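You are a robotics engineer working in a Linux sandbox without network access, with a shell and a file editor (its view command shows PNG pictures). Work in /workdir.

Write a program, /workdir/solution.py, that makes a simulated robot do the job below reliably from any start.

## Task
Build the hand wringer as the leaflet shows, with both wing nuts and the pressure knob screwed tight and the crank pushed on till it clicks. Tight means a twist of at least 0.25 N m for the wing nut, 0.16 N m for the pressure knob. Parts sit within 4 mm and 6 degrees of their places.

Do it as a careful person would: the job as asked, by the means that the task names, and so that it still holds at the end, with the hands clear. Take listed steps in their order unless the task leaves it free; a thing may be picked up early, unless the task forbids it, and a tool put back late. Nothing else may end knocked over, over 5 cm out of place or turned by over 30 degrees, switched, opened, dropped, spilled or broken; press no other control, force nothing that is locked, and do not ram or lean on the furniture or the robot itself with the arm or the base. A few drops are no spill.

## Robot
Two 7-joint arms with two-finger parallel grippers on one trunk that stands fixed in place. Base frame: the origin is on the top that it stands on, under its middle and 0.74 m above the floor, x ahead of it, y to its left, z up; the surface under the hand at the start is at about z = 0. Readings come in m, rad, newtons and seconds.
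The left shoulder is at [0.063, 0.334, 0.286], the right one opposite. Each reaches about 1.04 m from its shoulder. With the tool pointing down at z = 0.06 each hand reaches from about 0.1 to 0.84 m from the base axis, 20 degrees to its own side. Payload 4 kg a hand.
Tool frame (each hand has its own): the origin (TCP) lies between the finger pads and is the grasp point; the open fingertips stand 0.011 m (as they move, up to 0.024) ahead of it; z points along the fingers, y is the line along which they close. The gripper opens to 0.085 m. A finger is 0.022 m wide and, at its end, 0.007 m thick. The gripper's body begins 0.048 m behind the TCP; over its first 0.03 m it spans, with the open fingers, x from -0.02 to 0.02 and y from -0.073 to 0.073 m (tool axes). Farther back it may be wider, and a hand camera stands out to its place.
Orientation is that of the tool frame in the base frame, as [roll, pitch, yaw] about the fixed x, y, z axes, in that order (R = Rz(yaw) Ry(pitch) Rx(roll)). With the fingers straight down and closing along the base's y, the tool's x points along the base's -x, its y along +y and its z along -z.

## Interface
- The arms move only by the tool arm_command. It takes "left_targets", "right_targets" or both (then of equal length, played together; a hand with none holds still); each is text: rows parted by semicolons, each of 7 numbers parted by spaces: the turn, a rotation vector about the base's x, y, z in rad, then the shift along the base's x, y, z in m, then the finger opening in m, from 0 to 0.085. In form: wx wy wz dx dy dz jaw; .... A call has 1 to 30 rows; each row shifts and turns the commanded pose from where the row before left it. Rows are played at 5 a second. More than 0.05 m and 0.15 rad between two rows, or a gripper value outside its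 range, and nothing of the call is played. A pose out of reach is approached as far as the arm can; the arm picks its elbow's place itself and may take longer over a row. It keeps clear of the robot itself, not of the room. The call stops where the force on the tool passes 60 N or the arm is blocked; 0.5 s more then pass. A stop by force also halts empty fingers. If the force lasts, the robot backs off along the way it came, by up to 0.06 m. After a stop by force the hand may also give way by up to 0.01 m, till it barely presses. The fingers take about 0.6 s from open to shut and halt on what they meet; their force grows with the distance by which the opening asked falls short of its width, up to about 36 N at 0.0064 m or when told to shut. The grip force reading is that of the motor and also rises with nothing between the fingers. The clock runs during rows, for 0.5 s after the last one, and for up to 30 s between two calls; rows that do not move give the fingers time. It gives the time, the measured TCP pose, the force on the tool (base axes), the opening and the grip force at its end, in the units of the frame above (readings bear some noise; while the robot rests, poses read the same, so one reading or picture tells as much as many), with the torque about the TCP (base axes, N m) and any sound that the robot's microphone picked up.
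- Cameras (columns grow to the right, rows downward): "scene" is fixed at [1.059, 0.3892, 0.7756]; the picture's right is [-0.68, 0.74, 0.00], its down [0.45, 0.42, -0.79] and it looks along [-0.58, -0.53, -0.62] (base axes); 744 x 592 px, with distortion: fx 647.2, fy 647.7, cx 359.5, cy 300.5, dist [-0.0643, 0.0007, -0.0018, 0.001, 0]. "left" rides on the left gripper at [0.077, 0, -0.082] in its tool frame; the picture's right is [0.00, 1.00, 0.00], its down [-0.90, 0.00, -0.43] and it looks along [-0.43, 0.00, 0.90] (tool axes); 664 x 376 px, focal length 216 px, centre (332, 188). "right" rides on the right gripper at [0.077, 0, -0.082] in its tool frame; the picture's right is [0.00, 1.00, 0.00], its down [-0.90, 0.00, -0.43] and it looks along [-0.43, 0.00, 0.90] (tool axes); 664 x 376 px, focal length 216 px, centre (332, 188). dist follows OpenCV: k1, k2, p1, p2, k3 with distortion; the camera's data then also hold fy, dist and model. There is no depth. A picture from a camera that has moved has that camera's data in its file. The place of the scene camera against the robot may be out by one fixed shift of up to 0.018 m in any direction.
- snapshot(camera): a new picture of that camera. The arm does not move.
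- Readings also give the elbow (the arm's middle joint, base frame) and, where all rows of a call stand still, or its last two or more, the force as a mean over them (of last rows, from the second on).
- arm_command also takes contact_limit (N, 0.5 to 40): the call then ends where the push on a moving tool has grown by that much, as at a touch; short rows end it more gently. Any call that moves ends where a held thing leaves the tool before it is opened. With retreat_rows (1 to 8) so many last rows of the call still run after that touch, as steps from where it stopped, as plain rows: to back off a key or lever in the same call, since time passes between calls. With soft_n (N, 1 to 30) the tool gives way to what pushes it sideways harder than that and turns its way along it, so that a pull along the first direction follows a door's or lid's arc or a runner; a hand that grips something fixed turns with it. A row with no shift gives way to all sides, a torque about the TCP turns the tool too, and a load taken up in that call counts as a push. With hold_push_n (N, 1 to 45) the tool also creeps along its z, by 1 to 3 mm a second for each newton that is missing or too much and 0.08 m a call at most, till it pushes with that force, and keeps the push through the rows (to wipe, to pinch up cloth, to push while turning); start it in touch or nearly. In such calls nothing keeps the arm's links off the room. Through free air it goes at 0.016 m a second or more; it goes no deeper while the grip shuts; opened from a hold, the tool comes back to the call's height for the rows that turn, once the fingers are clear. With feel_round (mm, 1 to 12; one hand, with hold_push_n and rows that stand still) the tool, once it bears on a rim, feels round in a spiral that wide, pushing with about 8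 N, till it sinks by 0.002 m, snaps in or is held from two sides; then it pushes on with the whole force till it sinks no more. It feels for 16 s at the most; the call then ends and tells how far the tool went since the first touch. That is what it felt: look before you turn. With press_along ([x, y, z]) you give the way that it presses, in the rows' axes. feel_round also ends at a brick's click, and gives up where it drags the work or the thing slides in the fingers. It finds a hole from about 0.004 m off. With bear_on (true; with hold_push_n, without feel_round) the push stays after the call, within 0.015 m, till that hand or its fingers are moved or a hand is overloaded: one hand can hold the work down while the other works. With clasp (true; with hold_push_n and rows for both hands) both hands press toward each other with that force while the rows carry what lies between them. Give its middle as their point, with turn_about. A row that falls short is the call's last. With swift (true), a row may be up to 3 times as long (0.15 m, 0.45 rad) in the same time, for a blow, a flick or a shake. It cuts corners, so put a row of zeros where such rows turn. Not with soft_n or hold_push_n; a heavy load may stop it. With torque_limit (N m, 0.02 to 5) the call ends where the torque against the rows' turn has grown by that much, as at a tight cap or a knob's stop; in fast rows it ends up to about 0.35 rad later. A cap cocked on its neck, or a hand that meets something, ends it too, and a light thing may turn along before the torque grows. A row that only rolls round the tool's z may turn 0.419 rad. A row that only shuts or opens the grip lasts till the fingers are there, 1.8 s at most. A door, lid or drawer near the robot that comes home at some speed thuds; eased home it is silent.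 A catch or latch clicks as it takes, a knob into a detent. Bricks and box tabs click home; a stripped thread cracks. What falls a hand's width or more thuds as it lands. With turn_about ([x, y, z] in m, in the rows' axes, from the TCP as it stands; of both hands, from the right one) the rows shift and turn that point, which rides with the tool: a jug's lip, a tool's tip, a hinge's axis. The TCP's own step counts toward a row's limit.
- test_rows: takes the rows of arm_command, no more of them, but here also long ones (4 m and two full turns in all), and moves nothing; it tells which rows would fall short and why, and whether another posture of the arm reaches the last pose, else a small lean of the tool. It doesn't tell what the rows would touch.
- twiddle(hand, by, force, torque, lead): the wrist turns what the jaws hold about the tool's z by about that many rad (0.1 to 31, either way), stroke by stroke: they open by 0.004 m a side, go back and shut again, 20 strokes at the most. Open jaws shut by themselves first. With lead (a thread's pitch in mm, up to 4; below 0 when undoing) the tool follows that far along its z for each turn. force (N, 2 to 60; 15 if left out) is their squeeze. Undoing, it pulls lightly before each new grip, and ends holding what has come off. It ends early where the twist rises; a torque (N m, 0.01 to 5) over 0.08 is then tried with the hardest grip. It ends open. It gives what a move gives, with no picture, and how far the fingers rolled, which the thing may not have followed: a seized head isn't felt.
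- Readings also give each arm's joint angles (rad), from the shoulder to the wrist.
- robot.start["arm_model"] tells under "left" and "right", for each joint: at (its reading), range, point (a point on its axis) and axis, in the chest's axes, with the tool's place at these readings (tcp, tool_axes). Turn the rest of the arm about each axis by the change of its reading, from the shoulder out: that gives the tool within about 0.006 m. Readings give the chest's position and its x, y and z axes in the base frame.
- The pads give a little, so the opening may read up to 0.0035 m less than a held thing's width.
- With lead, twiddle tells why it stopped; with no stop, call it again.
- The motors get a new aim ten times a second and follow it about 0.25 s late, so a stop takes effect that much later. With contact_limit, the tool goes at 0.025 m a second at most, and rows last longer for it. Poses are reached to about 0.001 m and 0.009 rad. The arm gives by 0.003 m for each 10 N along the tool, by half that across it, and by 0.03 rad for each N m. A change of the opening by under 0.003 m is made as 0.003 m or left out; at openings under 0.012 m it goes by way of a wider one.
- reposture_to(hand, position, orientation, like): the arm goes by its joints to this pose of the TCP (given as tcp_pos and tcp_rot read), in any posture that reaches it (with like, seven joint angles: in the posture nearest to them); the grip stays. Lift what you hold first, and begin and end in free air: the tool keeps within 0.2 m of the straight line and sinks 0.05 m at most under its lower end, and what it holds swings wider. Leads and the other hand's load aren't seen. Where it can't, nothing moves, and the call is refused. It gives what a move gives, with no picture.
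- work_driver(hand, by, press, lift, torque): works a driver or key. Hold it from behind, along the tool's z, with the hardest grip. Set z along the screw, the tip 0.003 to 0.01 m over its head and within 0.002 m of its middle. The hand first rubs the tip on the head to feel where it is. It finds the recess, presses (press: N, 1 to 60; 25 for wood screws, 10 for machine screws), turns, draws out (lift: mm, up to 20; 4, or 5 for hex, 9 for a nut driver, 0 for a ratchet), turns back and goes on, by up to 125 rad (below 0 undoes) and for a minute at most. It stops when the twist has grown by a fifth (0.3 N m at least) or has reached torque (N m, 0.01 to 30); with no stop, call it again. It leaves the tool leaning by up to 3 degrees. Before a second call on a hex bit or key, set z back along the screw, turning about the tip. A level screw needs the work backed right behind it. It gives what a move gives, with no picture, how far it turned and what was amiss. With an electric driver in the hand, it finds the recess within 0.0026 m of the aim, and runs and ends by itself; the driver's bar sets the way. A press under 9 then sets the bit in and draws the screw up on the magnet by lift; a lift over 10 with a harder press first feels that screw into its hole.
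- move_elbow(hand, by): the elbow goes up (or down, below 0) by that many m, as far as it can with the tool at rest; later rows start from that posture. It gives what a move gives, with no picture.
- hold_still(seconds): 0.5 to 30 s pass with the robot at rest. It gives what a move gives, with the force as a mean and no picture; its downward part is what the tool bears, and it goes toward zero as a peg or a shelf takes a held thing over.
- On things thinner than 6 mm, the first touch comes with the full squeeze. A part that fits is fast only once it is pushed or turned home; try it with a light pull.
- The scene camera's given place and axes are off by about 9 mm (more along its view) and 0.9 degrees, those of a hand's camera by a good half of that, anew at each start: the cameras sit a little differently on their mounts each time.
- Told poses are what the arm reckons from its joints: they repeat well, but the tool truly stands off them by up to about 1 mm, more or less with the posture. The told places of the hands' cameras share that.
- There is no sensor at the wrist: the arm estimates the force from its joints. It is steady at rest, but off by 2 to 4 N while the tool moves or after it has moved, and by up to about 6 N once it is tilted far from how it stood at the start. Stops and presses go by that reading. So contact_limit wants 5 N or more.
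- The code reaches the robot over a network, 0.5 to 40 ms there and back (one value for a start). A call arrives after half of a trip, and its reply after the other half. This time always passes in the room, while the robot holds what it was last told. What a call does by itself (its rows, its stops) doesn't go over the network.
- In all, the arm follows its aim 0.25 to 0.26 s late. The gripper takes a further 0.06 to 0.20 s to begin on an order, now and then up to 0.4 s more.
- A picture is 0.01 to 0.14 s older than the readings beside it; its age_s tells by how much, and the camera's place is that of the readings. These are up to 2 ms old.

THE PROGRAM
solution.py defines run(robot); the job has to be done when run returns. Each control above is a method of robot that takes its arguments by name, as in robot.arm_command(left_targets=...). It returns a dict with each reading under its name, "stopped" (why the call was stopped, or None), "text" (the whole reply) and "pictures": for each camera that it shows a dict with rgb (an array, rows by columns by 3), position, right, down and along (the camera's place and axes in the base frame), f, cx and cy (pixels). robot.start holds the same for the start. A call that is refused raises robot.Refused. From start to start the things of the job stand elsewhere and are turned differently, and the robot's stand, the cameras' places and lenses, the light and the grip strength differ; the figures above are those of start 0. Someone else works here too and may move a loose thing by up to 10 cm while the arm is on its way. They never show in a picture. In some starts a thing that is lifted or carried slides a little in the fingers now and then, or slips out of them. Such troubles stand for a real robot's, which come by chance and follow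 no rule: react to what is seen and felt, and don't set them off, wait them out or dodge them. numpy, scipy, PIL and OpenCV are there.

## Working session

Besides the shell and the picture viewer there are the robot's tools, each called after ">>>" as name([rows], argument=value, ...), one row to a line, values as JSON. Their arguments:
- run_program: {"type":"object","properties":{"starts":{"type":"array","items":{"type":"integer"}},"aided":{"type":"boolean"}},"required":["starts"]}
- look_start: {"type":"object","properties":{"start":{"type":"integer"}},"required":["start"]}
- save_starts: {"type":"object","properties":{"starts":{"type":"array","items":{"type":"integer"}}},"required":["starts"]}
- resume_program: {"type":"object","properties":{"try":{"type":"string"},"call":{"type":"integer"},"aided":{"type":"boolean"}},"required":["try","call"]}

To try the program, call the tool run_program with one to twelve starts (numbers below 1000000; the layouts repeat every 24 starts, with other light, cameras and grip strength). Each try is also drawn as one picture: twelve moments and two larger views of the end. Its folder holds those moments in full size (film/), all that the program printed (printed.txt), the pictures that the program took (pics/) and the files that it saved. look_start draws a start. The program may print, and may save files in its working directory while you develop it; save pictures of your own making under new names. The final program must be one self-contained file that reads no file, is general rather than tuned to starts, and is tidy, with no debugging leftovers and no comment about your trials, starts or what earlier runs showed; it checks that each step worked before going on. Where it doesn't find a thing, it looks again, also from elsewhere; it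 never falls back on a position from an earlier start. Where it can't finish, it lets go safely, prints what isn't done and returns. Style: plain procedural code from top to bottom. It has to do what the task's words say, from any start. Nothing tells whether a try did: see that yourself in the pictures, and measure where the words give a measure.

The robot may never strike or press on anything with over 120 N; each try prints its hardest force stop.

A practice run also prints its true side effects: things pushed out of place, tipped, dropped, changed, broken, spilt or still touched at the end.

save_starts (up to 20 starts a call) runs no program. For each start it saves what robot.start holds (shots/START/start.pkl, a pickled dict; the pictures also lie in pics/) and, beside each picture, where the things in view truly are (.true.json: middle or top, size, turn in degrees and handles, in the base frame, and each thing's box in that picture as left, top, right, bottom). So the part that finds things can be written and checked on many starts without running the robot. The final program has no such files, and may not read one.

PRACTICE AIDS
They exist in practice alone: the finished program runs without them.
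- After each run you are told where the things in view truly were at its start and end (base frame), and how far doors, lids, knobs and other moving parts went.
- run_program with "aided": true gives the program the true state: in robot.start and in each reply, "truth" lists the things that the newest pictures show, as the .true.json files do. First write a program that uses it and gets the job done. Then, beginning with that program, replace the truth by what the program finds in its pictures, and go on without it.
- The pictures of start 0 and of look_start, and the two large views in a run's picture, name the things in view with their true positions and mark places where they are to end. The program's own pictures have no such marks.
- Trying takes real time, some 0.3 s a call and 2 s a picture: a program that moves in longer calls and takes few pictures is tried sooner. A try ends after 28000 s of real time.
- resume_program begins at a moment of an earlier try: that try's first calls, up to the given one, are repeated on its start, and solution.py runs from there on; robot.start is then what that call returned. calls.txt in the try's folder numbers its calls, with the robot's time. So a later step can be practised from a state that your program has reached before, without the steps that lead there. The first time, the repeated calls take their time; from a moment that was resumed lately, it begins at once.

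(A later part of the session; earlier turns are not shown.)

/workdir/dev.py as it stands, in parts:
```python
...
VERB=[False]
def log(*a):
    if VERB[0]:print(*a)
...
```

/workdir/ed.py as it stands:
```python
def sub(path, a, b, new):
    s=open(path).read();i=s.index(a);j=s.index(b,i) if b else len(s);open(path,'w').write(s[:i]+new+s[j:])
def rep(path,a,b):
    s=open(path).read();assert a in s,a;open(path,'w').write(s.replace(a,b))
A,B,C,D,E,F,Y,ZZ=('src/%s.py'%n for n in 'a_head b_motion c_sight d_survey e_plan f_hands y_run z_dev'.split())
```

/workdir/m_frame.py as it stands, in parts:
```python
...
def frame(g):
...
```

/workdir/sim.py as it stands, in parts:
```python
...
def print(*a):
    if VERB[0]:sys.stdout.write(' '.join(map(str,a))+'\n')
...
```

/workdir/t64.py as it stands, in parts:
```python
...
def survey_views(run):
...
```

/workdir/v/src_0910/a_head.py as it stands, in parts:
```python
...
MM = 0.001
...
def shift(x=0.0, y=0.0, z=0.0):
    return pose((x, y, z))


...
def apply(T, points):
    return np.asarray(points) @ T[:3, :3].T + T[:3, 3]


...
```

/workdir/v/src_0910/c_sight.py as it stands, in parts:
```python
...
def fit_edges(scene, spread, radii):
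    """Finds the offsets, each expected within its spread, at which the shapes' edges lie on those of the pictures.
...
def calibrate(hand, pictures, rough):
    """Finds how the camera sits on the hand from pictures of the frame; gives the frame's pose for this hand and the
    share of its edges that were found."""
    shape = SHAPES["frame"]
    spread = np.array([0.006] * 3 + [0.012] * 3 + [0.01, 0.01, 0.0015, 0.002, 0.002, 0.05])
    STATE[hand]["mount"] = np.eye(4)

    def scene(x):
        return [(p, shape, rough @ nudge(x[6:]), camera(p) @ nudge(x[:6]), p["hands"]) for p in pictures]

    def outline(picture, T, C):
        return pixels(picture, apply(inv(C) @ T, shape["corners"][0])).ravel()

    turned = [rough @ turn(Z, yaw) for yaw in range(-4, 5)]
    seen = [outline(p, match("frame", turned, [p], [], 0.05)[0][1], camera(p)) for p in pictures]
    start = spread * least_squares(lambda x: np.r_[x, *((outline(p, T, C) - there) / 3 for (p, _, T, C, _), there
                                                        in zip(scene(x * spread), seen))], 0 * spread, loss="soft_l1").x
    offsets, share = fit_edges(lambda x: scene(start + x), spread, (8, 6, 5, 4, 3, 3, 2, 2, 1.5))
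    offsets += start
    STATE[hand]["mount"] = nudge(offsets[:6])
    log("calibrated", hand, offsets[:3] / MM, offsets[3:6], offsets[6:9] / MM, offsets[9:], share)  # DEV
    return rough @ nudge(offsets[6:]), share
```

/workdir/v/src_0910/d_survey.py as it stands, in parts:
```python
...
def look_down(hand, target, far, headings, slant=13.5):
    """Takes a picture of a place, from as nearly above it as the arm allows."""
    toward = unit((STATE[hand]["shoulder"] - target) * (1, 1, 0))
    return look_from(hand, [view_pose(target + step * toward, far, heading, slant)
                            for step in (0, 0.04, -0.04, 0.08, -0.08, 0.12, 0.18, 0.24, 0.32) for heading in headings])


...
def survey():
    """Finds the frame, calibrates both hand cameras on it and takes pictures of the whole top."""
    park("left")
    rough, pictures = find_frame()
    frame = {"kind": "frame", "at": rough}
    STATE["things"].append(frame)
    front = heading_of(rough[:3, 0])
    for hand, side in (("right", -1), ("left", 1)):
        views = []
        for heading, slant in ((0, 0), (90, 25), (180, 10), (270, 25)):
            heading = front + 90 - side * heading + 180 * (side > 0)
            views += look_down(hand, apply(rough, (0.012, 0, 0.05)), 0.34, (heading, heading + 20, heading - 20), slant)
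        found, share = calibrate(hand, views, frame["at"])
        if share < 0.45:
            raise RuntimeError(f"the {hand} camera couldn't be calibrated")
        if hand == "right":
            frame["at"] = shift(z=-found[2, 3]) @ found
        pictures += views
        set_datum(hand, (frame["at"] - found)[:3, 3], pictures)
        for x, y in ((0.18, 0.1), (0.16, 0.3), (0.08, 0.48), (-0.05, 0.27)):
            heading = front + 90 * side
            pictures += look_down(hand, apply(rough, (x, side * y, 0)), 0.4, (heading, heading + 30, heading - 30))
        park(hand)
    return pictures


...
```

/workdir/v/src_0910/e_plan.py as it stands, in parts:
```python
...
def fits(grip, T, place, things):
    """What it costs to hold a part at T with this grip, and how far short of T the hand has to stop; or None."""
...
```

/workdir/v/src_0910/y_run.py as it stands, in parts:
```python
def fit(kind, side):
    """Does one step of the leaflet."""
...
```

View /workdir/v/a.png

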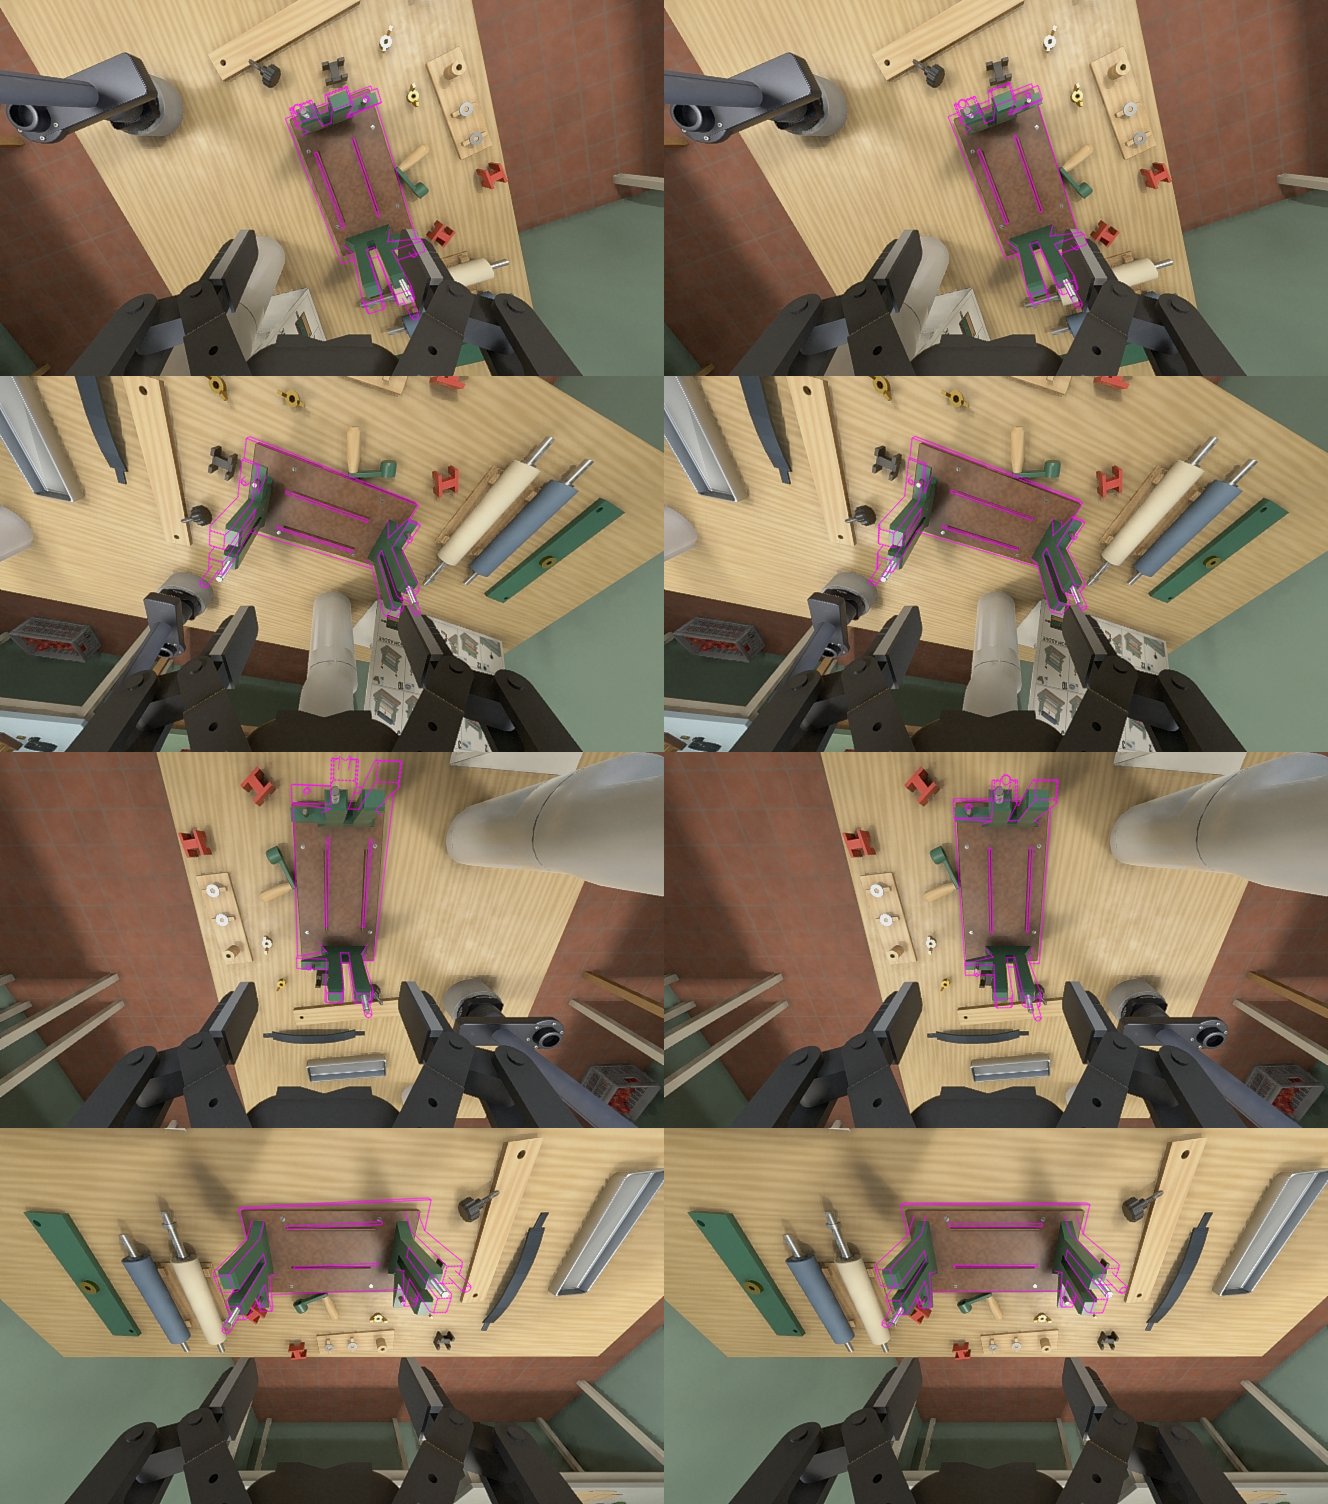

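```bash
cd /workdir && python3 - <<'EOF'
from ed import *
rep(C,'''    offsets, share = fit_edges(lambda x: scene(start + x), spread, (8, 6, 5, 4, 3, 3, 2, 2, 1.5))
    offsets += start
''','''    fits = []
    for ahead in (-0.02, -0.01, 0, 0.01, 0.02):
        guess = start + ahead * np.eye(12)[2]
        offsets, share = fit_edges(lambda x: scene(guess + x), spread, (8, 6, 5, 4, 3, 3, 2, 2, 1.5))
        fits.append((share, guess + offsets))
    log("  fits", hand, ["%.2f %.1f" % (share, offsets[2] / MM) for share, offsets in fits])  # DEV
    share, offsets = max(fits, key=lambda fit: fit[0])
''')
EOF
time python3 t64.py 045_start182; ls -d runs/0{24,31,37,38,44,45}_* | wc -l
```

```text
  sweep frame 0.75 [ 0.298 -0.241  0.097]
  sweep frame 0.64 [ 0.298 -0.214  0.097]
  fits right ['0.65 -10.8', '0.65 -10.8', '0.65 -10.7', '0.43 -2.3', '0.31 20.5']
calibrated right [  7.698  -0.679 -10.77 ] [-0.004 -0.003 -0.001] [-8.923  0.906 -0.376] [ 0.002 -0.002 -0.005] 0.6545648601662443
[ 0.277 -0.24   0.   ] -0.26821850948729314
[('0.82', array([-7.962, -8.037,  0.034]), 0), ('0.81', array([ -7.944, -12.037,   0.043]), 1), ('0.79', array([-4.019,  3.981, -0.001]), -1)]
[('0.70', array([-12.019,   3.944,   0.016]), 1), ('0.70', array([-11.981,  -4.056,   0.033]), -2), ('0.70', array([-12.019,   3.944,   0.016]), 0)]
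[('0.82', array([ 0.019, -4.   ,  0.009]), -2), ('0.82', array([ 0.019, -4.   ,  0.009]), -1), ('0.81', array([ 4.019, -3.981,  0.001]), 0)]
[('0.72', array([ 3.981,  4.019, -0.017]), 3), ('0.71', array([ 7.981,  4.037, -0.025]), 2), ('0.70', array([ 7.962,  8.037, -0.034]), 1)]
  fits left ['0.80 -24.7', '0.80 -24.7', '0.39 -6.8', '0.37 -0.2', '0.32 19.0']
calibrated left [  2.966  -2.622 -24.733] [-0.001 -0.003  0.004] [-0.82  -0.524 -0.176] [-0.001  0.001  0.003] 0.7977770169706849
68
real	0m6.037s
user	0m6.253s
sys	0m0.079s
```

```bash
cd /workdir && cat > t65.py <<'EOF'
from t64 import *
import io,contextlib
cv2.setNumThreads(1)
runs=[d[5:] for d in sorted(glob.glob('runs/0[234][14578]_start*')) if d[5:8] in('024','031','037','038','044','045')]
for run in runs[int(sys.argv[1])::2]:
    try:
        VERB[0]=False
        T,R,L=survey_views(run)
        VERB[0]=True;b=io.StringIO()
        with contextlib.redirect_stdout(b):
            F,s=calibrate('right',R,T);F=shift(z=-F[2,3])@F
            G,s=calibrate('left',L,F)
        print(run,' | '.join(l.strip()[5:].replace("'",'') for l in b.getvalue().splitlines() if 'fits' in l),flush=True)
    except Exception as e: print(run,'ERR',repr(e))
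EOF
export OMP_NUM_THREADS=1 OPENBLAS_NUM_THREADS=1; (python3 t65.py 0 > v/o0.txt 2>&1 &  python3 t65.py 1 > v/o1.txt 2>&1; wait); sort v/o0.txt v/o1.txt
```

```text
024_start100 right [0.78 0.4, 0.78 0.5, 0.78 0.5, 0.78 0.5, 0.57 9.2] | left [0.74 2.0, 0.74 2.1, 0.74 2.1, 0.74 2.2, 0.42 10.6]
024_start101 right [0.67 -2.2, 0.67 -2.2, 0.67 -2.1, 0.67 -2.1, 0.45 5.8] | left [0.71 -1.5, 0.71 -1.4, 0.71 -1.4, 0.71 -1.4, 0.66 -0.5]
024_start102 right [0.68 -11.9, 0.68 -11.8, 0.68 -11.8, 0.68 -11.8, 0.30 14.2] | left [0.79 0.3, 0.79 0.4, 0.79 0.4, 0.79 0.4, 0.48 15.1]
024_start103 right [0.82 -7.2, 0.82 -7.1, 0.82 -7.1, 0.76 -5.4, 0.45 11.1] | left [0.75 -6.9, 0.75 -6.9, 0.75 -6.8, 0.75 -6.8, 0.34 17.9]
024_start104 right [0.85 -9.8, 0.85 -9.7, 0.85 -9.7, 0.85 -9.7, 0.44 10.1] | left [0.77 -6.6, 0.77 -6.6, 0.77 -6.5, 0.77 -6.4, 0.77 -6.4]
024_start105 right [0.80 -8.6, 0.80 -8.6, 0.80 -8.6, 0.80 -8.5, 0.38 18.0] | left [0.75 -7.2, 0.75 -7.2, 0.75 -7.1, 0.75 -7.0, 0.44 10.0]
024_start106 right [0.77 3.8, 0.77 3.9, 0.77 3.9, 0.77 3.9, 0.77 3.9] | left [0.80 5.2, 0.80 5.3, 0.80 5.3, 0.80 5.4, 0.80 5.4]
024_start107 right [0.76 -3.0, 0.76 -2.9, 0.76 -2.9, 0.76 -2.8, 0.76 -2.8] | left [0.80 -3.4, 0.80 -3.4, 0.80 -3.4, 0.80 -3.4, 0.50 8.2]
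024_start108 right [0.82 -1.2, 0.82 -1.1, 0.82 -1.1, 0.82 -1.1, 0.57 4.3] | left [0.78 2.6, 0.78 2.7, 0.78 2.7, 0.78 2.7, 0.78 2.8]
024_start109 right [0.73 0.2, 0.73 0.2, 0.73 0.2, 0.73 0.3, 0.73 0.3] | left [0.78 -2.8, 0.78 -2.7, 0.78 -2.7, 0.78 -2.7, 0.46 13.4]
024_start110 right [0.67 -3.7, 0.67 -3.6, 0.67 -3.6, 0.67 -3.6, 0.31 14.3] | left [0.68 -16.0, 0.68 -15.9, 0.68 -15.8, 0.68 -15.7, 0.29 8.7]
024_start111 right [0.82 -1.7, 0.82 -1.7, 0.82 -1.7, 0.82 -1.6, 0.50 12.5] | left [0.71 0.7, 0.71 0.8, 0.71 0.8, 0.71 0.8, 0.71 0.9]
031_start124 right [0.82 -5.5, 0.82 -5.4, 0.82 -5.4, 0.82 -5.4, 0.42 14.4] | left [0.83 -1.5, 0.83 -1.4, 0.83 -1.4, 0.83 -1.4, 0.52 9.8]
031_start125 right [0.75 -11.6, 0.75 -11.6, 0.75 -11.5, 0.75 -11.5, 0.33 13.6] | left [0.76 3.0, 0.76 3.0, 0.76 3.0, 0.76 3.1, 0.77 3.1]
031_start126 right [0.79 -8.2, 0.79 -8.2, 0.79 -8.1, 0.79 -8.1, 0.39 20.7] | left [0.73 6.9, 0.73 6.9, 0.73 7.0, 0.73 7.0, 0.73 7.0]
031_start127 right [0.68 -7.2, 0.68 -7.2, 0.68 -7.1, 0.68 -7.1, 0.34 11.0] | left [0.84 -5.6, 0.84 -5.6, 0.84 -5.6, 0.84 -5.5, 0.59 3.3]
031_start128 right [0.83 4.8, 0.83 4.8, 0.83 4.8, 0.83 4.8, 0.83 4.8] | left [0.79 4.3, 0.79 4.3, 0.79 4.4, 0.79 4.4, 0.79 4.4]
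031_start129 right [0.77 4.2, 0.77 4.3, 0.77 4.3, 0.77 4.3, 0.77 4.4] | left [0.80 2.2, 0.80 2.2, 0.80 2.2, 0.80 2.3, 0.55 9.4]
031_start130 right [0.68 0.8, 0.68 0.8, 0.68 0.9, 0.68 0.9, 0.47 8.6] | left [0.83 2.6, 0.83 2.6, 0.83 2.6, 0.83 2.6, 0.72 4.2]
031_start131 right [0.82 7.4, 0.82 7.5, 0.82 7.5, 0.82 7.5, 0.82 7.6] | left [0.84 -2.4, 0.84 -2.4, 0.84 -2.4, 0.84 -2.4, 0.64 1.6]
031_start132 right [0.83 -1.6, 0.83 -1.5, 0.83 -1.5, 0.83 -1.5, 0.53 7.5] | left [0.73 -8.3, 0.73 -8.3, 0.73 -8.2, 0.73 -8.2, 0.39 6.9]
031_start133 right [0.73 5.9, 0.73 5.9, 0.73 6.0, 0.73 6.0, 0.73 6.0] | left [0.66 1.1, 0.66 1.1, 0.66 1.2, 0.66 1.2, 0.37 18.0]
031_start134 right [0.77 6.4, 0.77 6.4, 0.77 6.5, 0.77 6.5, 0.77 6.5] | left [0.73 1.1, 0.73 1.2, 0.73 1.2, 0.73 1.3, 0.41 12.4]
031_start135 right [0.73 -10.7, 0.73 -10.7, 0.73 -10.6, 0.73 -10.6, 0.36 20.7] | left [0.79 8.4, 0.79 8.4, 0.79 8.4, 0.79 8.5, 0.79 8.5]
037_start148 right [0.68 1.3, 0.68 1.3, 0.68 1.4, 0.68 1.4, 0.46 9.6] | left [0.74 -3.1, 0.74 -3.0, 0.74 -3.0, 0.74 -3.0, 0.35 23.7]
037_start149 right [0.82 2.4, 0.82 2.4, 0.82 2.4, 0.82 2.4, 0.59 5.3] | left [0.81 -5.2, 0.81 -5.2, 0.81 -5.1, 0.81 -5.1, 0.53 7.8]
037_start150 right [0.79 1.8, 0.79 1.8, 0.79 1.8, 0.79 1.9, 0.79 1.9] | left [0.79 -2.9, 0.79 -2.9, 0.79 -2.8, 0.79 -2.8, 0.54 5.8]
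037_start151 right [0.80 -7.9, 0.80 -7.9, 0.80 -7.9, 0.80 -7.8, 0.40 15.8] | left [0.79 -10.2, 0.79 -10.2, 0.79 -10.1, 0.79 -10.1, 0.36 13.6]
037_start152 right [0.83 10.4, 0.83 10.4, 0.83 10.4, 0.83 10.5, 0.63 18.3] | left [0.76 2.0, 0.76 2.0, 0.76 2.1, 0.76 2.1, 0.76 2.1]
037_start153 right [0.81 5.4, 0.81 5.5, 0.81 5.5, 0.81 5.5, 0.81 5.5] | left [0.83 -6.0, 0.83 -6.0, 0.83 -6.0, 0.83 -5.9, 0.47 10.7]
037_start154 right [0.64 -4.8, 0.64 -4.8, 0.64 -4.7, 0.64 -4.7, 0.64 -4.6] | left [0.78 0.4, 0.78 0.4, 0.78 0.4, 0.78 0.5, 0.47 8.4]
037_start155 right [0.77 -4.8, 0.77 -4.7, 0.77 -4.7, 0.77 -4.7, 0.77 -4.7] | left [0.82 -2.4, 0.82 -2.4, 0.82 -2.3, 0.82 -2.3, 0.51 9.2]
037_start156 right [0.78 0.3, 0.78 0.4, 0.78 0.4, 0.78 0.4, 0.51 7.7] | left [0.74 -0.3, 0.74 -0.3, 0.74 -0.2, 0.74 -0.2, 0.74 -0.1]
037_start157 right [0.85 -2.9, 0.85 -2.9, 0.85 -2.8, 0.85 -2.8, 0.57 1.9] | left [0.79 -9.7, 0.79 -9.7, 0.79 -9.6, 0.79 -9.6, 0.41 15.6]
037_start158 right [0.79 1.6, 0.79 1.7, 0.78 1.7, 0.78 1.7, 0.58 4.4] | left [0.66 6.1, 0.66 6.2, 0.66 6.2, 0.66 6.3, 0.66 6.4]
037_start159 right [0.81 -6.3, 0.81 -6.3, 0.81 -6.2, 0.81 -6.2, 0.43 17.9] | left [0.78 -1.1, 0.78 -1.1, 0.78 -1.1, 0.78 -1.0, 0.46 8.9]
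038_start160 right [0.82 -9.4, 0.82 -9.4, 0.82 -9.3, 0.82 -9.3, 0.43 18.9] | left [0.77 -16.6, 0.77 -16.5, 0.77 -16.5, 0.77 -16.5, 0.36 15.4]
038_start161 right [0.77 -2.6, 0.78 -2.5, 0.78 -2.5, 0.77 -2.4, 0.52 3.6] | left [0.79 -10.8, 0.79 -10.8, 0.79 -10.8, 0.79 -10.7, 0.37 15.8]
038_start162 right [0.80 -1.2, 0.80 -1.1, 0.80 -1.1, 0.80 -1.1, 0.51 6.6] | left [0.81 -16.9, 0.81 -16.9, 0.81 -16.8, 0.56 -7.2, 0.44 15.7]
038_start163 right [0.68 19.7, 0.68 19.7, 0.68 19.8, 0.69 19.8, 0.68 19.8] | left [0.81 -3.5, 0.81 -3.4, 0.81 -3.4, 0.81 -3.4, 0.45 13.4]
038_start164 right [0.81 4.4, 0.81 4.4, 0.81 4.4, 0.81 4.4, 0.81 4.5] | left [0.79 -5.9, 0.79 -5.9, 0.79 -5.9, 0.79 -5.8, 0.43 11.1]
038_start165 right [0.80 -5.6, 0.80 -5.6, 0.80 -5.5, 0.80 -5.5, 0.40 13.1] | left [0.69 2.5, 0.69 2.5, 0.69 2.5, 0.69 2.6, 0.69 2.6]
038_start166 right [0.79 -6.5, 0.79 -6.4, 0.79 -6.4, 0.79 -6.4, 0.40 12.0] | left [0.68 -6.5, 0.68 -6.4, 0.68 -6.3, 0.68 -6.2, 0.68 -6.4]
038_start167 right [0.77 -3.2, 0.77 -3.2, 0.77 -3.2, 0.77 -3.1, 0.55 4.2] | left [0.48 -0.9, 0.73 5.9, 0.73 6.3, 0.73 6.8, 0.73 7.2]
038_start168 right [0.79 -1.4, 0.79 -1.4, 0.79 -1.4, 0.79 -1.4, 0.79 -1.3] | left [0.79 0.6, 0.79 0.6, 0.79 0.7, 0.79 0.7, 0.49 10.9]
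038_start169 right [0.42 -2.9, 0.55 9.3, 0.82 19.5, 0.82 19.5, 0.70 20.6] | left [0.82 -1.4, 0.82 -1.4, 0.82 -1.3, 0.82 -1.3, 0.77 -0.6]
038_start170 right [0.80 -11.4, 0.80 -11.4, 0.80 -11.4, 0.80 -11.3, 0.39 11.6] | left [0.78 2.5, 0.78 2.6, 0.78 2.6, 0.78 2.6, 0.78 2.7]
038_start171 right [0.81 2.0, 0.81 2.0, 0.81 2.1, 0.81 2.1, 0.49 13.3] | left [0.80 6.7, 0.80 6.7, 0.80 6.7, 0.80 6.7, 0.80 6.8]
044_start172 right [0.77 6.4, 0.77 6.4, 0.77 6.4, 0.77 6.5, 0.77 6.5] | left [0.80 1.0, 0.80 1.1, 0.80 1.1, 0.80 1.1, 0.43 11.8]
044_start173 right [0.79 -2.7, 0.79 -2.7, 0.79 -2.7, 0.79 -2.6, 0.62 2.1] | left [0.77 10.7, 0.77 10.8, 0.77 10.8, 0.77 10.8, 0.77 10.8]
044_start174 right [0.69 -6.4, 0.69 -6.4, 0.69 -6.4, 0.69 -6.3, 0.33 14.5] | left [0.81 -2.6, 0.81 -2.5, 0.81 -2.6, 0.81 -2.5, 0.48 12.6]
044_start175 right [0.83 -7.5, 0.83 -7.5, 0.83 -7.5, 0.83 -7.5, 0.50 8.8] | left [0.85 3.6, 0.85 3.6, 0.85 3.6, 0.85 3.7, 0.54 12.8]
044_start176 right [0.82 -5.0, 0.82 -5.0, 0.82 -4.9, 0.82 -4.9, 0.44 12.5] | left [0.73 0.6, 0.73 0.6, 0.73 0.7, 0.73 0.7, 0.73 0.8]
044_start177 right [0.80 -3.2, 0.80 -3.1, 0.80 -3.1, 0.80 -3.1, 0.80 -3.1] | left [0.82 -1.0, 0.82 -0.9, 0.82 -0.9, 0.82 -0.8, 0.49 15.0]
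044_start178 right [0.68 -1.4, 0.68 -1.3, 0.68 -1.3, 0.68 -1.2, 0.68 -1.2] | left [0.70 13.3, 0.70 13.3, 0.70 13.3, 0.70 13.4, 0.70 13.4]
044_start179 right [0.74 0.3, 0.74 0.3, 0.74 0.3, 0.74 0.4, 0.74 0.4] | left [0.75 11.1, 0.75 11.1, 0.75 11.2, 0.74 11.2, 0.74 11.1]
045_start180 right [0.76 10.2, 0.76 10.2, 0.76 10.2, 0.76 10.3, 0.76 10.3] | left [0.77 -6.0, 0.77 -5.9, 0.77 -5.9, 0.77 -5.8, 0.41 10.9]
045_start181 right [0.81 -0.7, 0.81 -0.7, 0.81 -0.7, 0.81 -0.7, 0.50 13.0] | left [0.71 -1.7, 0.71 -1.7, 0.71 -1.6, 0.71 -1.6, 0.44 12.7]
045_start182 right [0.65 -10.8, 0.65 -10.8, 0.65 -10.7, 0.43 -2.3, 0.31 20.5] | left [0.80 -24.7, 0.80 -24.7, 0.39 -6.8, 0.37 -0.2, 0.32 19.0]
045_start183 right [0.51 0.1, 0.79 12.0, 0.79 12.0, 0.79 12.1, 0.79 12.1] | left [0.75 1.0, 0.75 1.0, 0.74 1.1, 0.74 1.1, 0.75 1.2]
045_start184 right [0.80 -5.4, 0.81 -5.4, 0.81 -5.3, 0.80 -5.3, 0.61 1.6] | left [0.81 1.4, 0.81 1.5, 0.81 1.5, 0.81 1.5, 0.81 1.6]
045_start185 right [0.80 -4.5, 0.80 -4.5, 0.80 -4.5, 0.80 -4.4, 0.55 6.5] | left [0.71 -5.8, 0.71 -5.7, 0.71 -5.7, 0.71 -5.7, 0.31 22.0]
045_start186 right [0.83 -5.4, 0.83 -5.4, 0.83 -5.4, 0.83 -5.3, 0.61 1.6] | left [0.76 2.8, 0.76 2.9, 0.76 2.9, 0.76 2.9, 0.76 3.0]
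045_start187 right [0.84 -8.9, 0.84 -8.9, 0.84 -8.9, 0.84 -8.9, 0.44 17.4] | left [0.79 -0.6, 0.79 -0.5, 0.79 -0.5, 0.79 -0.4, 0.79 -0.4]
045_start188 right [0.80 1.1, 0.80 1.1, 0.80 1.1, 0.80 1.2, 0.80 1.2] | left [0.50 1.5, 0.80 8.4, 0.80 8.4, 0.80 8.5, 0.80 8.5]
045_start189 right [0.65 3.7, 0.65 3.7, 0.65 3.8, 0.65 3.8, 0.65 3.8] | left [0.66 -9.6, 0.66 -9.6, 0.66 -9.5, 0.66 -9.4, 0.32 14.4]
045_start190 right [0.69 8.0, 0.69 8.0, 0.69 8.1, 0.69 8.1, 0.69 8.2] | left [0.63 3.0, 0.63 3.0, 0.63 3.1, 0.63 3.2, 0.63 3.3]
045_start191 right [0.74 -6.6, 0.74 -6.6, 0.74 -6.6, 0.74 -6.5, 0.46 -0.0] | left [0.81 -0.3, 0.81 -0.2, 0.81 -0.2, 0.81 -0.1, 0.81 -0.1]
```

```bash
cd /workdir && cat src/y_run.py; grep -n "raise RuntimeError" src/*.py
```

```text
def fit(kind, side):
    """Does one step of the leaflet."""
    thing = next(thing for thing in all_of(kind) if not thing.get("fitted"))
    bring(thing, goal_of(kind, side))
    thing["fitted"] = True
    if not thing.get("fast", True):
        raise RuntimeError(f"the {kind} didn't become tight")
    if kind == "crank":
        hang_down(thing)


def run(robot):
    STATE.clear()
    STATE.update(robot=robot, reading=robot.start, things=[{"kind": "mast", "at": np.eye(4)}], mishaps=[], floor=0.265)
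    for hand in HANDS:
        if RESUME: break  # DEV
        set_up_arm(hand)
    undone = list(STEPS)
    try:
        if not resume(robot): map_the_top()  # DEV
        # FINAL map_the_top()
        for step in STEPS:
            if dev_step(step, undone): continue  # DEV
            fit(*step)
            undone.remove(step)
    except (RuntimeError, ValueError, robot.Refused) as trouble:
        print(f"Stopped: {trouble}. Not done: {', '.join(kind for kind, _ in undone)}.")
    for hand in HANDS:
        try:
            put_aside(hand)
            park(hand)
        except (RuntimeError, ValueError, robot.Refused) as trouble:
            print(f"The {hand} hand isn't clear: {trouble}.")
    if not undone:
        print("The wringer is built.")
    checkpoint(16)  # DEV
src/b_motion.py:178:                raise RuntimeError(f"the {held['thing']['kind']} slipped out of the fingers")
src/b_motion.py:304:    raise RuntimeError(f"the {hand} hand found no way to its goal")
src/d_survey.py:54:    raise RuntimeError("the wringer's frame wasn't found")
src/d_survey.py:80:            raise RuntimeError(f"the {hand} camera couldn't be calibrated")
src/d_survey.py:266:            raise RuntimeError("not found: " + ", ".join(missing))
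src/f_hands.py:237:    raise RuntimeError(f"the {held['thing']['kind']} didn't go into its place")
src/f_hands.py:272:        raise RuntimeError(f"the {thing['kind']} couldn't be handed over")
src/f_hands.py:361:        raise RuntimeError("the crank didn't click")
src/f_hands.py:406:    raise RuntimeError("the crank is on, but doesn't hang straight down")
src/f_hands.py:512:        raise RuntimeError(f"no place was found to lay the {thing['kind']} down")
src/f_hands.py:548:        raise RuntimeError(f"no grip was found that moves the {kind}")
src/f_hands.py:574:            raise RuntimeError(f"the {thing['kind']} wasn't found again")
src/f_hands.py:577:        if STATE["reading"]["clock"] - STATE["began"] > 1200: raise RuntimeError("too slow")  # DEV
src/f_hands.py:594:    raise RuntimeError(f"the {thing['kind']} couldn't be brought to its place")
src/y_run.py:9:        raise RuntimeError(f"the {kind} didn't become tight")
```

```bash
cd /workdir && python3 - <<'EOF'
from ed import *
rep(D,'''        views = []
        for heading, slant in ((0, 0), (90, 25), (180, 10), (270, 25)):
            heading = front + 90 - side * heading + 180 * (side > 0)
            views += look_down(hand, apply(rough, (0.012, 0, 0.05)), 0.34, (heading, heading + 20, heading - 20), slant)
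        found, share = calibrate(hand, views, frame["at"])
        if share < 0.45:
            raise RuntimeError(f"the {hand} camera couldn't be calibrated")
''','''        views, target = [], apply(rough, (0.012, 0, 0.05))
        for first, least in ((0, 0.58), (45, 0.45)):
            for heading, slant in ((0, 0), (90, 25), (180, 10), (270, 25)):
                heading = front + 90 - side * (first + heading) + 180 * (side > 0)
                views += look_down(hand, target, 0.34, (heading, heading + 20, heading - 20), slant)
            found, share = calibrate(hand, views, frame["at"]) if len(views) > 1 else (None, 0)
            if share > least:
                break
        else:
            raise RuntimeError(f"the {hand} camera couldn't be calibrated")
''')
EOF
cat t62.py; sed -n '/^def search/,/^def rack_place/p' src/f_hands.py; sed -n '/^def bring/,$p' src/f_hands.py; grep -n "^LEVELS\|^FLOORS" -A4 src/a_head.py
```

```text
from dev import *
import time
run,kind,reach=sys.argv[1],sys.argv[2].replace('_',' '),float(sys.argv[3]);ns=[int(n) for n in sys.argv[4:]]
P=at_picture(run,ns);STATE.setdefault('mishaps',[])
t=[t for t in all_of(kind) if t.get('lost')][0]
def log(*a):
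    if 'judge' not in a[0]:print(*a)
t0=time.time();print(locate(t,P,reach),middle_of(t),time.time()-t0)
V=best_views(P,kind,t['at'],[],4)
ims=[]
for p in V:
    u=pixels(p,apply(inv(camera(p)),middle_of(t))).clip((50,40),(614,336)).astype(int)
    ims.append(draw(p,[(kind,t['at'])],s=3,roi=(u[0]-50,u[1]-40,100,80),gain=1.5))
if ims:cv2.imwrite('v/a.png',np.hstack(ims))
def search(thing, rounds=3):
    """Seeks a part, ever farther from where it was; tells whether it was found."""
    kind, last, middle, pictures = thing["kind"], thing["at"], middle_of(thing) * (1, 1, 0), []
    first, second = nearer_first(middle)
    circles = ((first, 0.07, 0.27, 0.17), (first, 0.17, 0.36, 0.35), (second, 0.2, 0.4, 0.6))
    for hand, aside, far, reach in circles[:rounds]:
        park(other_hand(hand))
        set_jaw(hand, 0.085)
        for heading in range(0, 360, 180 if aside < 0.1 else 90):
            spot = middle + apply(turn(Z, heading), aside * X)
            pictures += look_down(hand, spot, far, (heading, heading + 90, heading - 90))
        if not refind(thing, pictures, reach, 0.95):
            pictures += look_round(hand, middle + 0.04 * Z, far) if aside != 0.17 else []
            if not locate(thing, pictures, reach):
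                continue
            closer = look_round(hand, middle_of(thing), 0.16 + 0.5 * SHAPES[kind]["radius"])
            closer += best_views(pictures, kind, thing["at"], loose_things([thing]), 2)
            if not locate(thing, closer, 0.04):
                thing.update(at=pose(middle + 0.1 * Z), lost=True)
                continue
            keep_fit(closer, thing, thing["at"])  # DEV
            pictures += closer[:-2]
        thing["confirmed"] = misfit(kind, thing["at"], last) < 0.008
        look_after(thing, pictures)
        return True
    return False


def needs_rack(thing):
    """Whether a part has to be put on the rack before it can be gripped as its seat demands."""
    if thing["kind"] != "washer":
        return thing["kind"] == "pressure knob" and thing["at"][2, 2] < 0.9
    on_ridge = any(distance(thing["at"], T) < 0.008 for T in ridges())
    return not on_ridge and not stances("washer", {**place_of(thing), "use": ""}, loose_things([thing]))


def ridges():
    return [all_of("rack")[0]["at"] @ shift(0, y, 0.0157) for y in (-0.008, -0.0623)]


def rack_place(thing):
def bring(thing, goal):
    """Moves a part to its goal, or out of the way if it has none, trying again where something goes amiss."""
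    thing["bound for"] = [goal["at"]] if goal else []
    for _ in range(14):
        if thing.get("lost") and not search(thing):
            raise RuntimeError(f"the {thing['kind']} wasn't found again")
        if goal and lies_at(thing, goal):
            return
        if STATE["reading"]["clock"] - STATE["began"] > 1200: raise RuntimeError("too slow")  # DEV
        target = rack_place(thing) if goal and needs_rack(thing) else goal
        stages = plan_move(thing, target)
        if STATE.pop("force drag", 0): stages = None  # DEV
        if not stages:
            make_room(thing, target)
            continue
        try:
            if carry(thing, stages, target) and target is goal:
                return
        except RuntimeError as trouble:
            print(f"Trying again: {trouble}.")
            log("TROUBLE", trouble)  # DEV
            for stance in stages:
                shun(stance)
            for hand in HANDS:
                put_aside(hand)
    raise RuntimeError(f"the {thing['kind']} couldn't be brought to its place")
242:LEVELS = {"frame": 0.015, "leaflet": 0.0, "rack": 0.006, "drip pan": 0.018, "feed board": 0.01, "lower bearing": 0.015,
243-          "upper bearing": 0.015, "washer": 0.018, "lower roller": 0.026, "upper roller": 0.026, "top bar": 0.011,
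244-          "leaf spring": 0.012, "wing nut": 0.01, "pressure knob": 0.02, "crank": 0.013, "roller rest": 0.008}
245-# The heights at which the rack and the roller rest hold their parts.
246:FLOORS = {"washer": 0.0157, "lower roller": 0.006, "upper roller": 0.006}
247-
248-
249-def fingertip(opening):
250-    """How far the fingertips stand ahead of the TCP: they swing forward as they close."""
```

```bash
cd /workdir && for r in 175 178; do echo == $r; grep -n "DROP\|located\|refound\|followed\|Stopped\|Trying" runs/044_start$r/printed.txt | tail -14 | cut -c1-170; ls runs/044_start$r/P*.pkl | tail -1; done; tail -50 runs/044_start178/printed.txt | cut -c1-150
```

```text
== 175
1:Trying again: the lower bearing slipped out of the fingers.
2:Trying again: the lower bearing slipped out of the fingers.
3:Trying again: the lower roller slipped out of the fingers.
4:Stopped: the lower roller wasn't found again. Not done: lower roller, upper roller, upper bearing, upper bearing, leaf spring, top bar, washer, washer, wing nut, wing n
runs/044_start175/P070.pkl
== 178
1:Trying again: the lower bearing slipped out of the fingers.
2:Stopped: the lower bearing wasn't found again. Not done: lower bearing, lower bearing, lower roller, upper roller, upper bearing, upper bearing, leaf spring, top bar, w
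runs/044_start178/P041.pkl
Trying again: the lower bearing slipped out of the fingers.
Stopped: the lower bearing wasn't found again. Not done: lower bearing, lower bearing, lower roller, upper roller, upper bearing, upper bearing, leaf 
```

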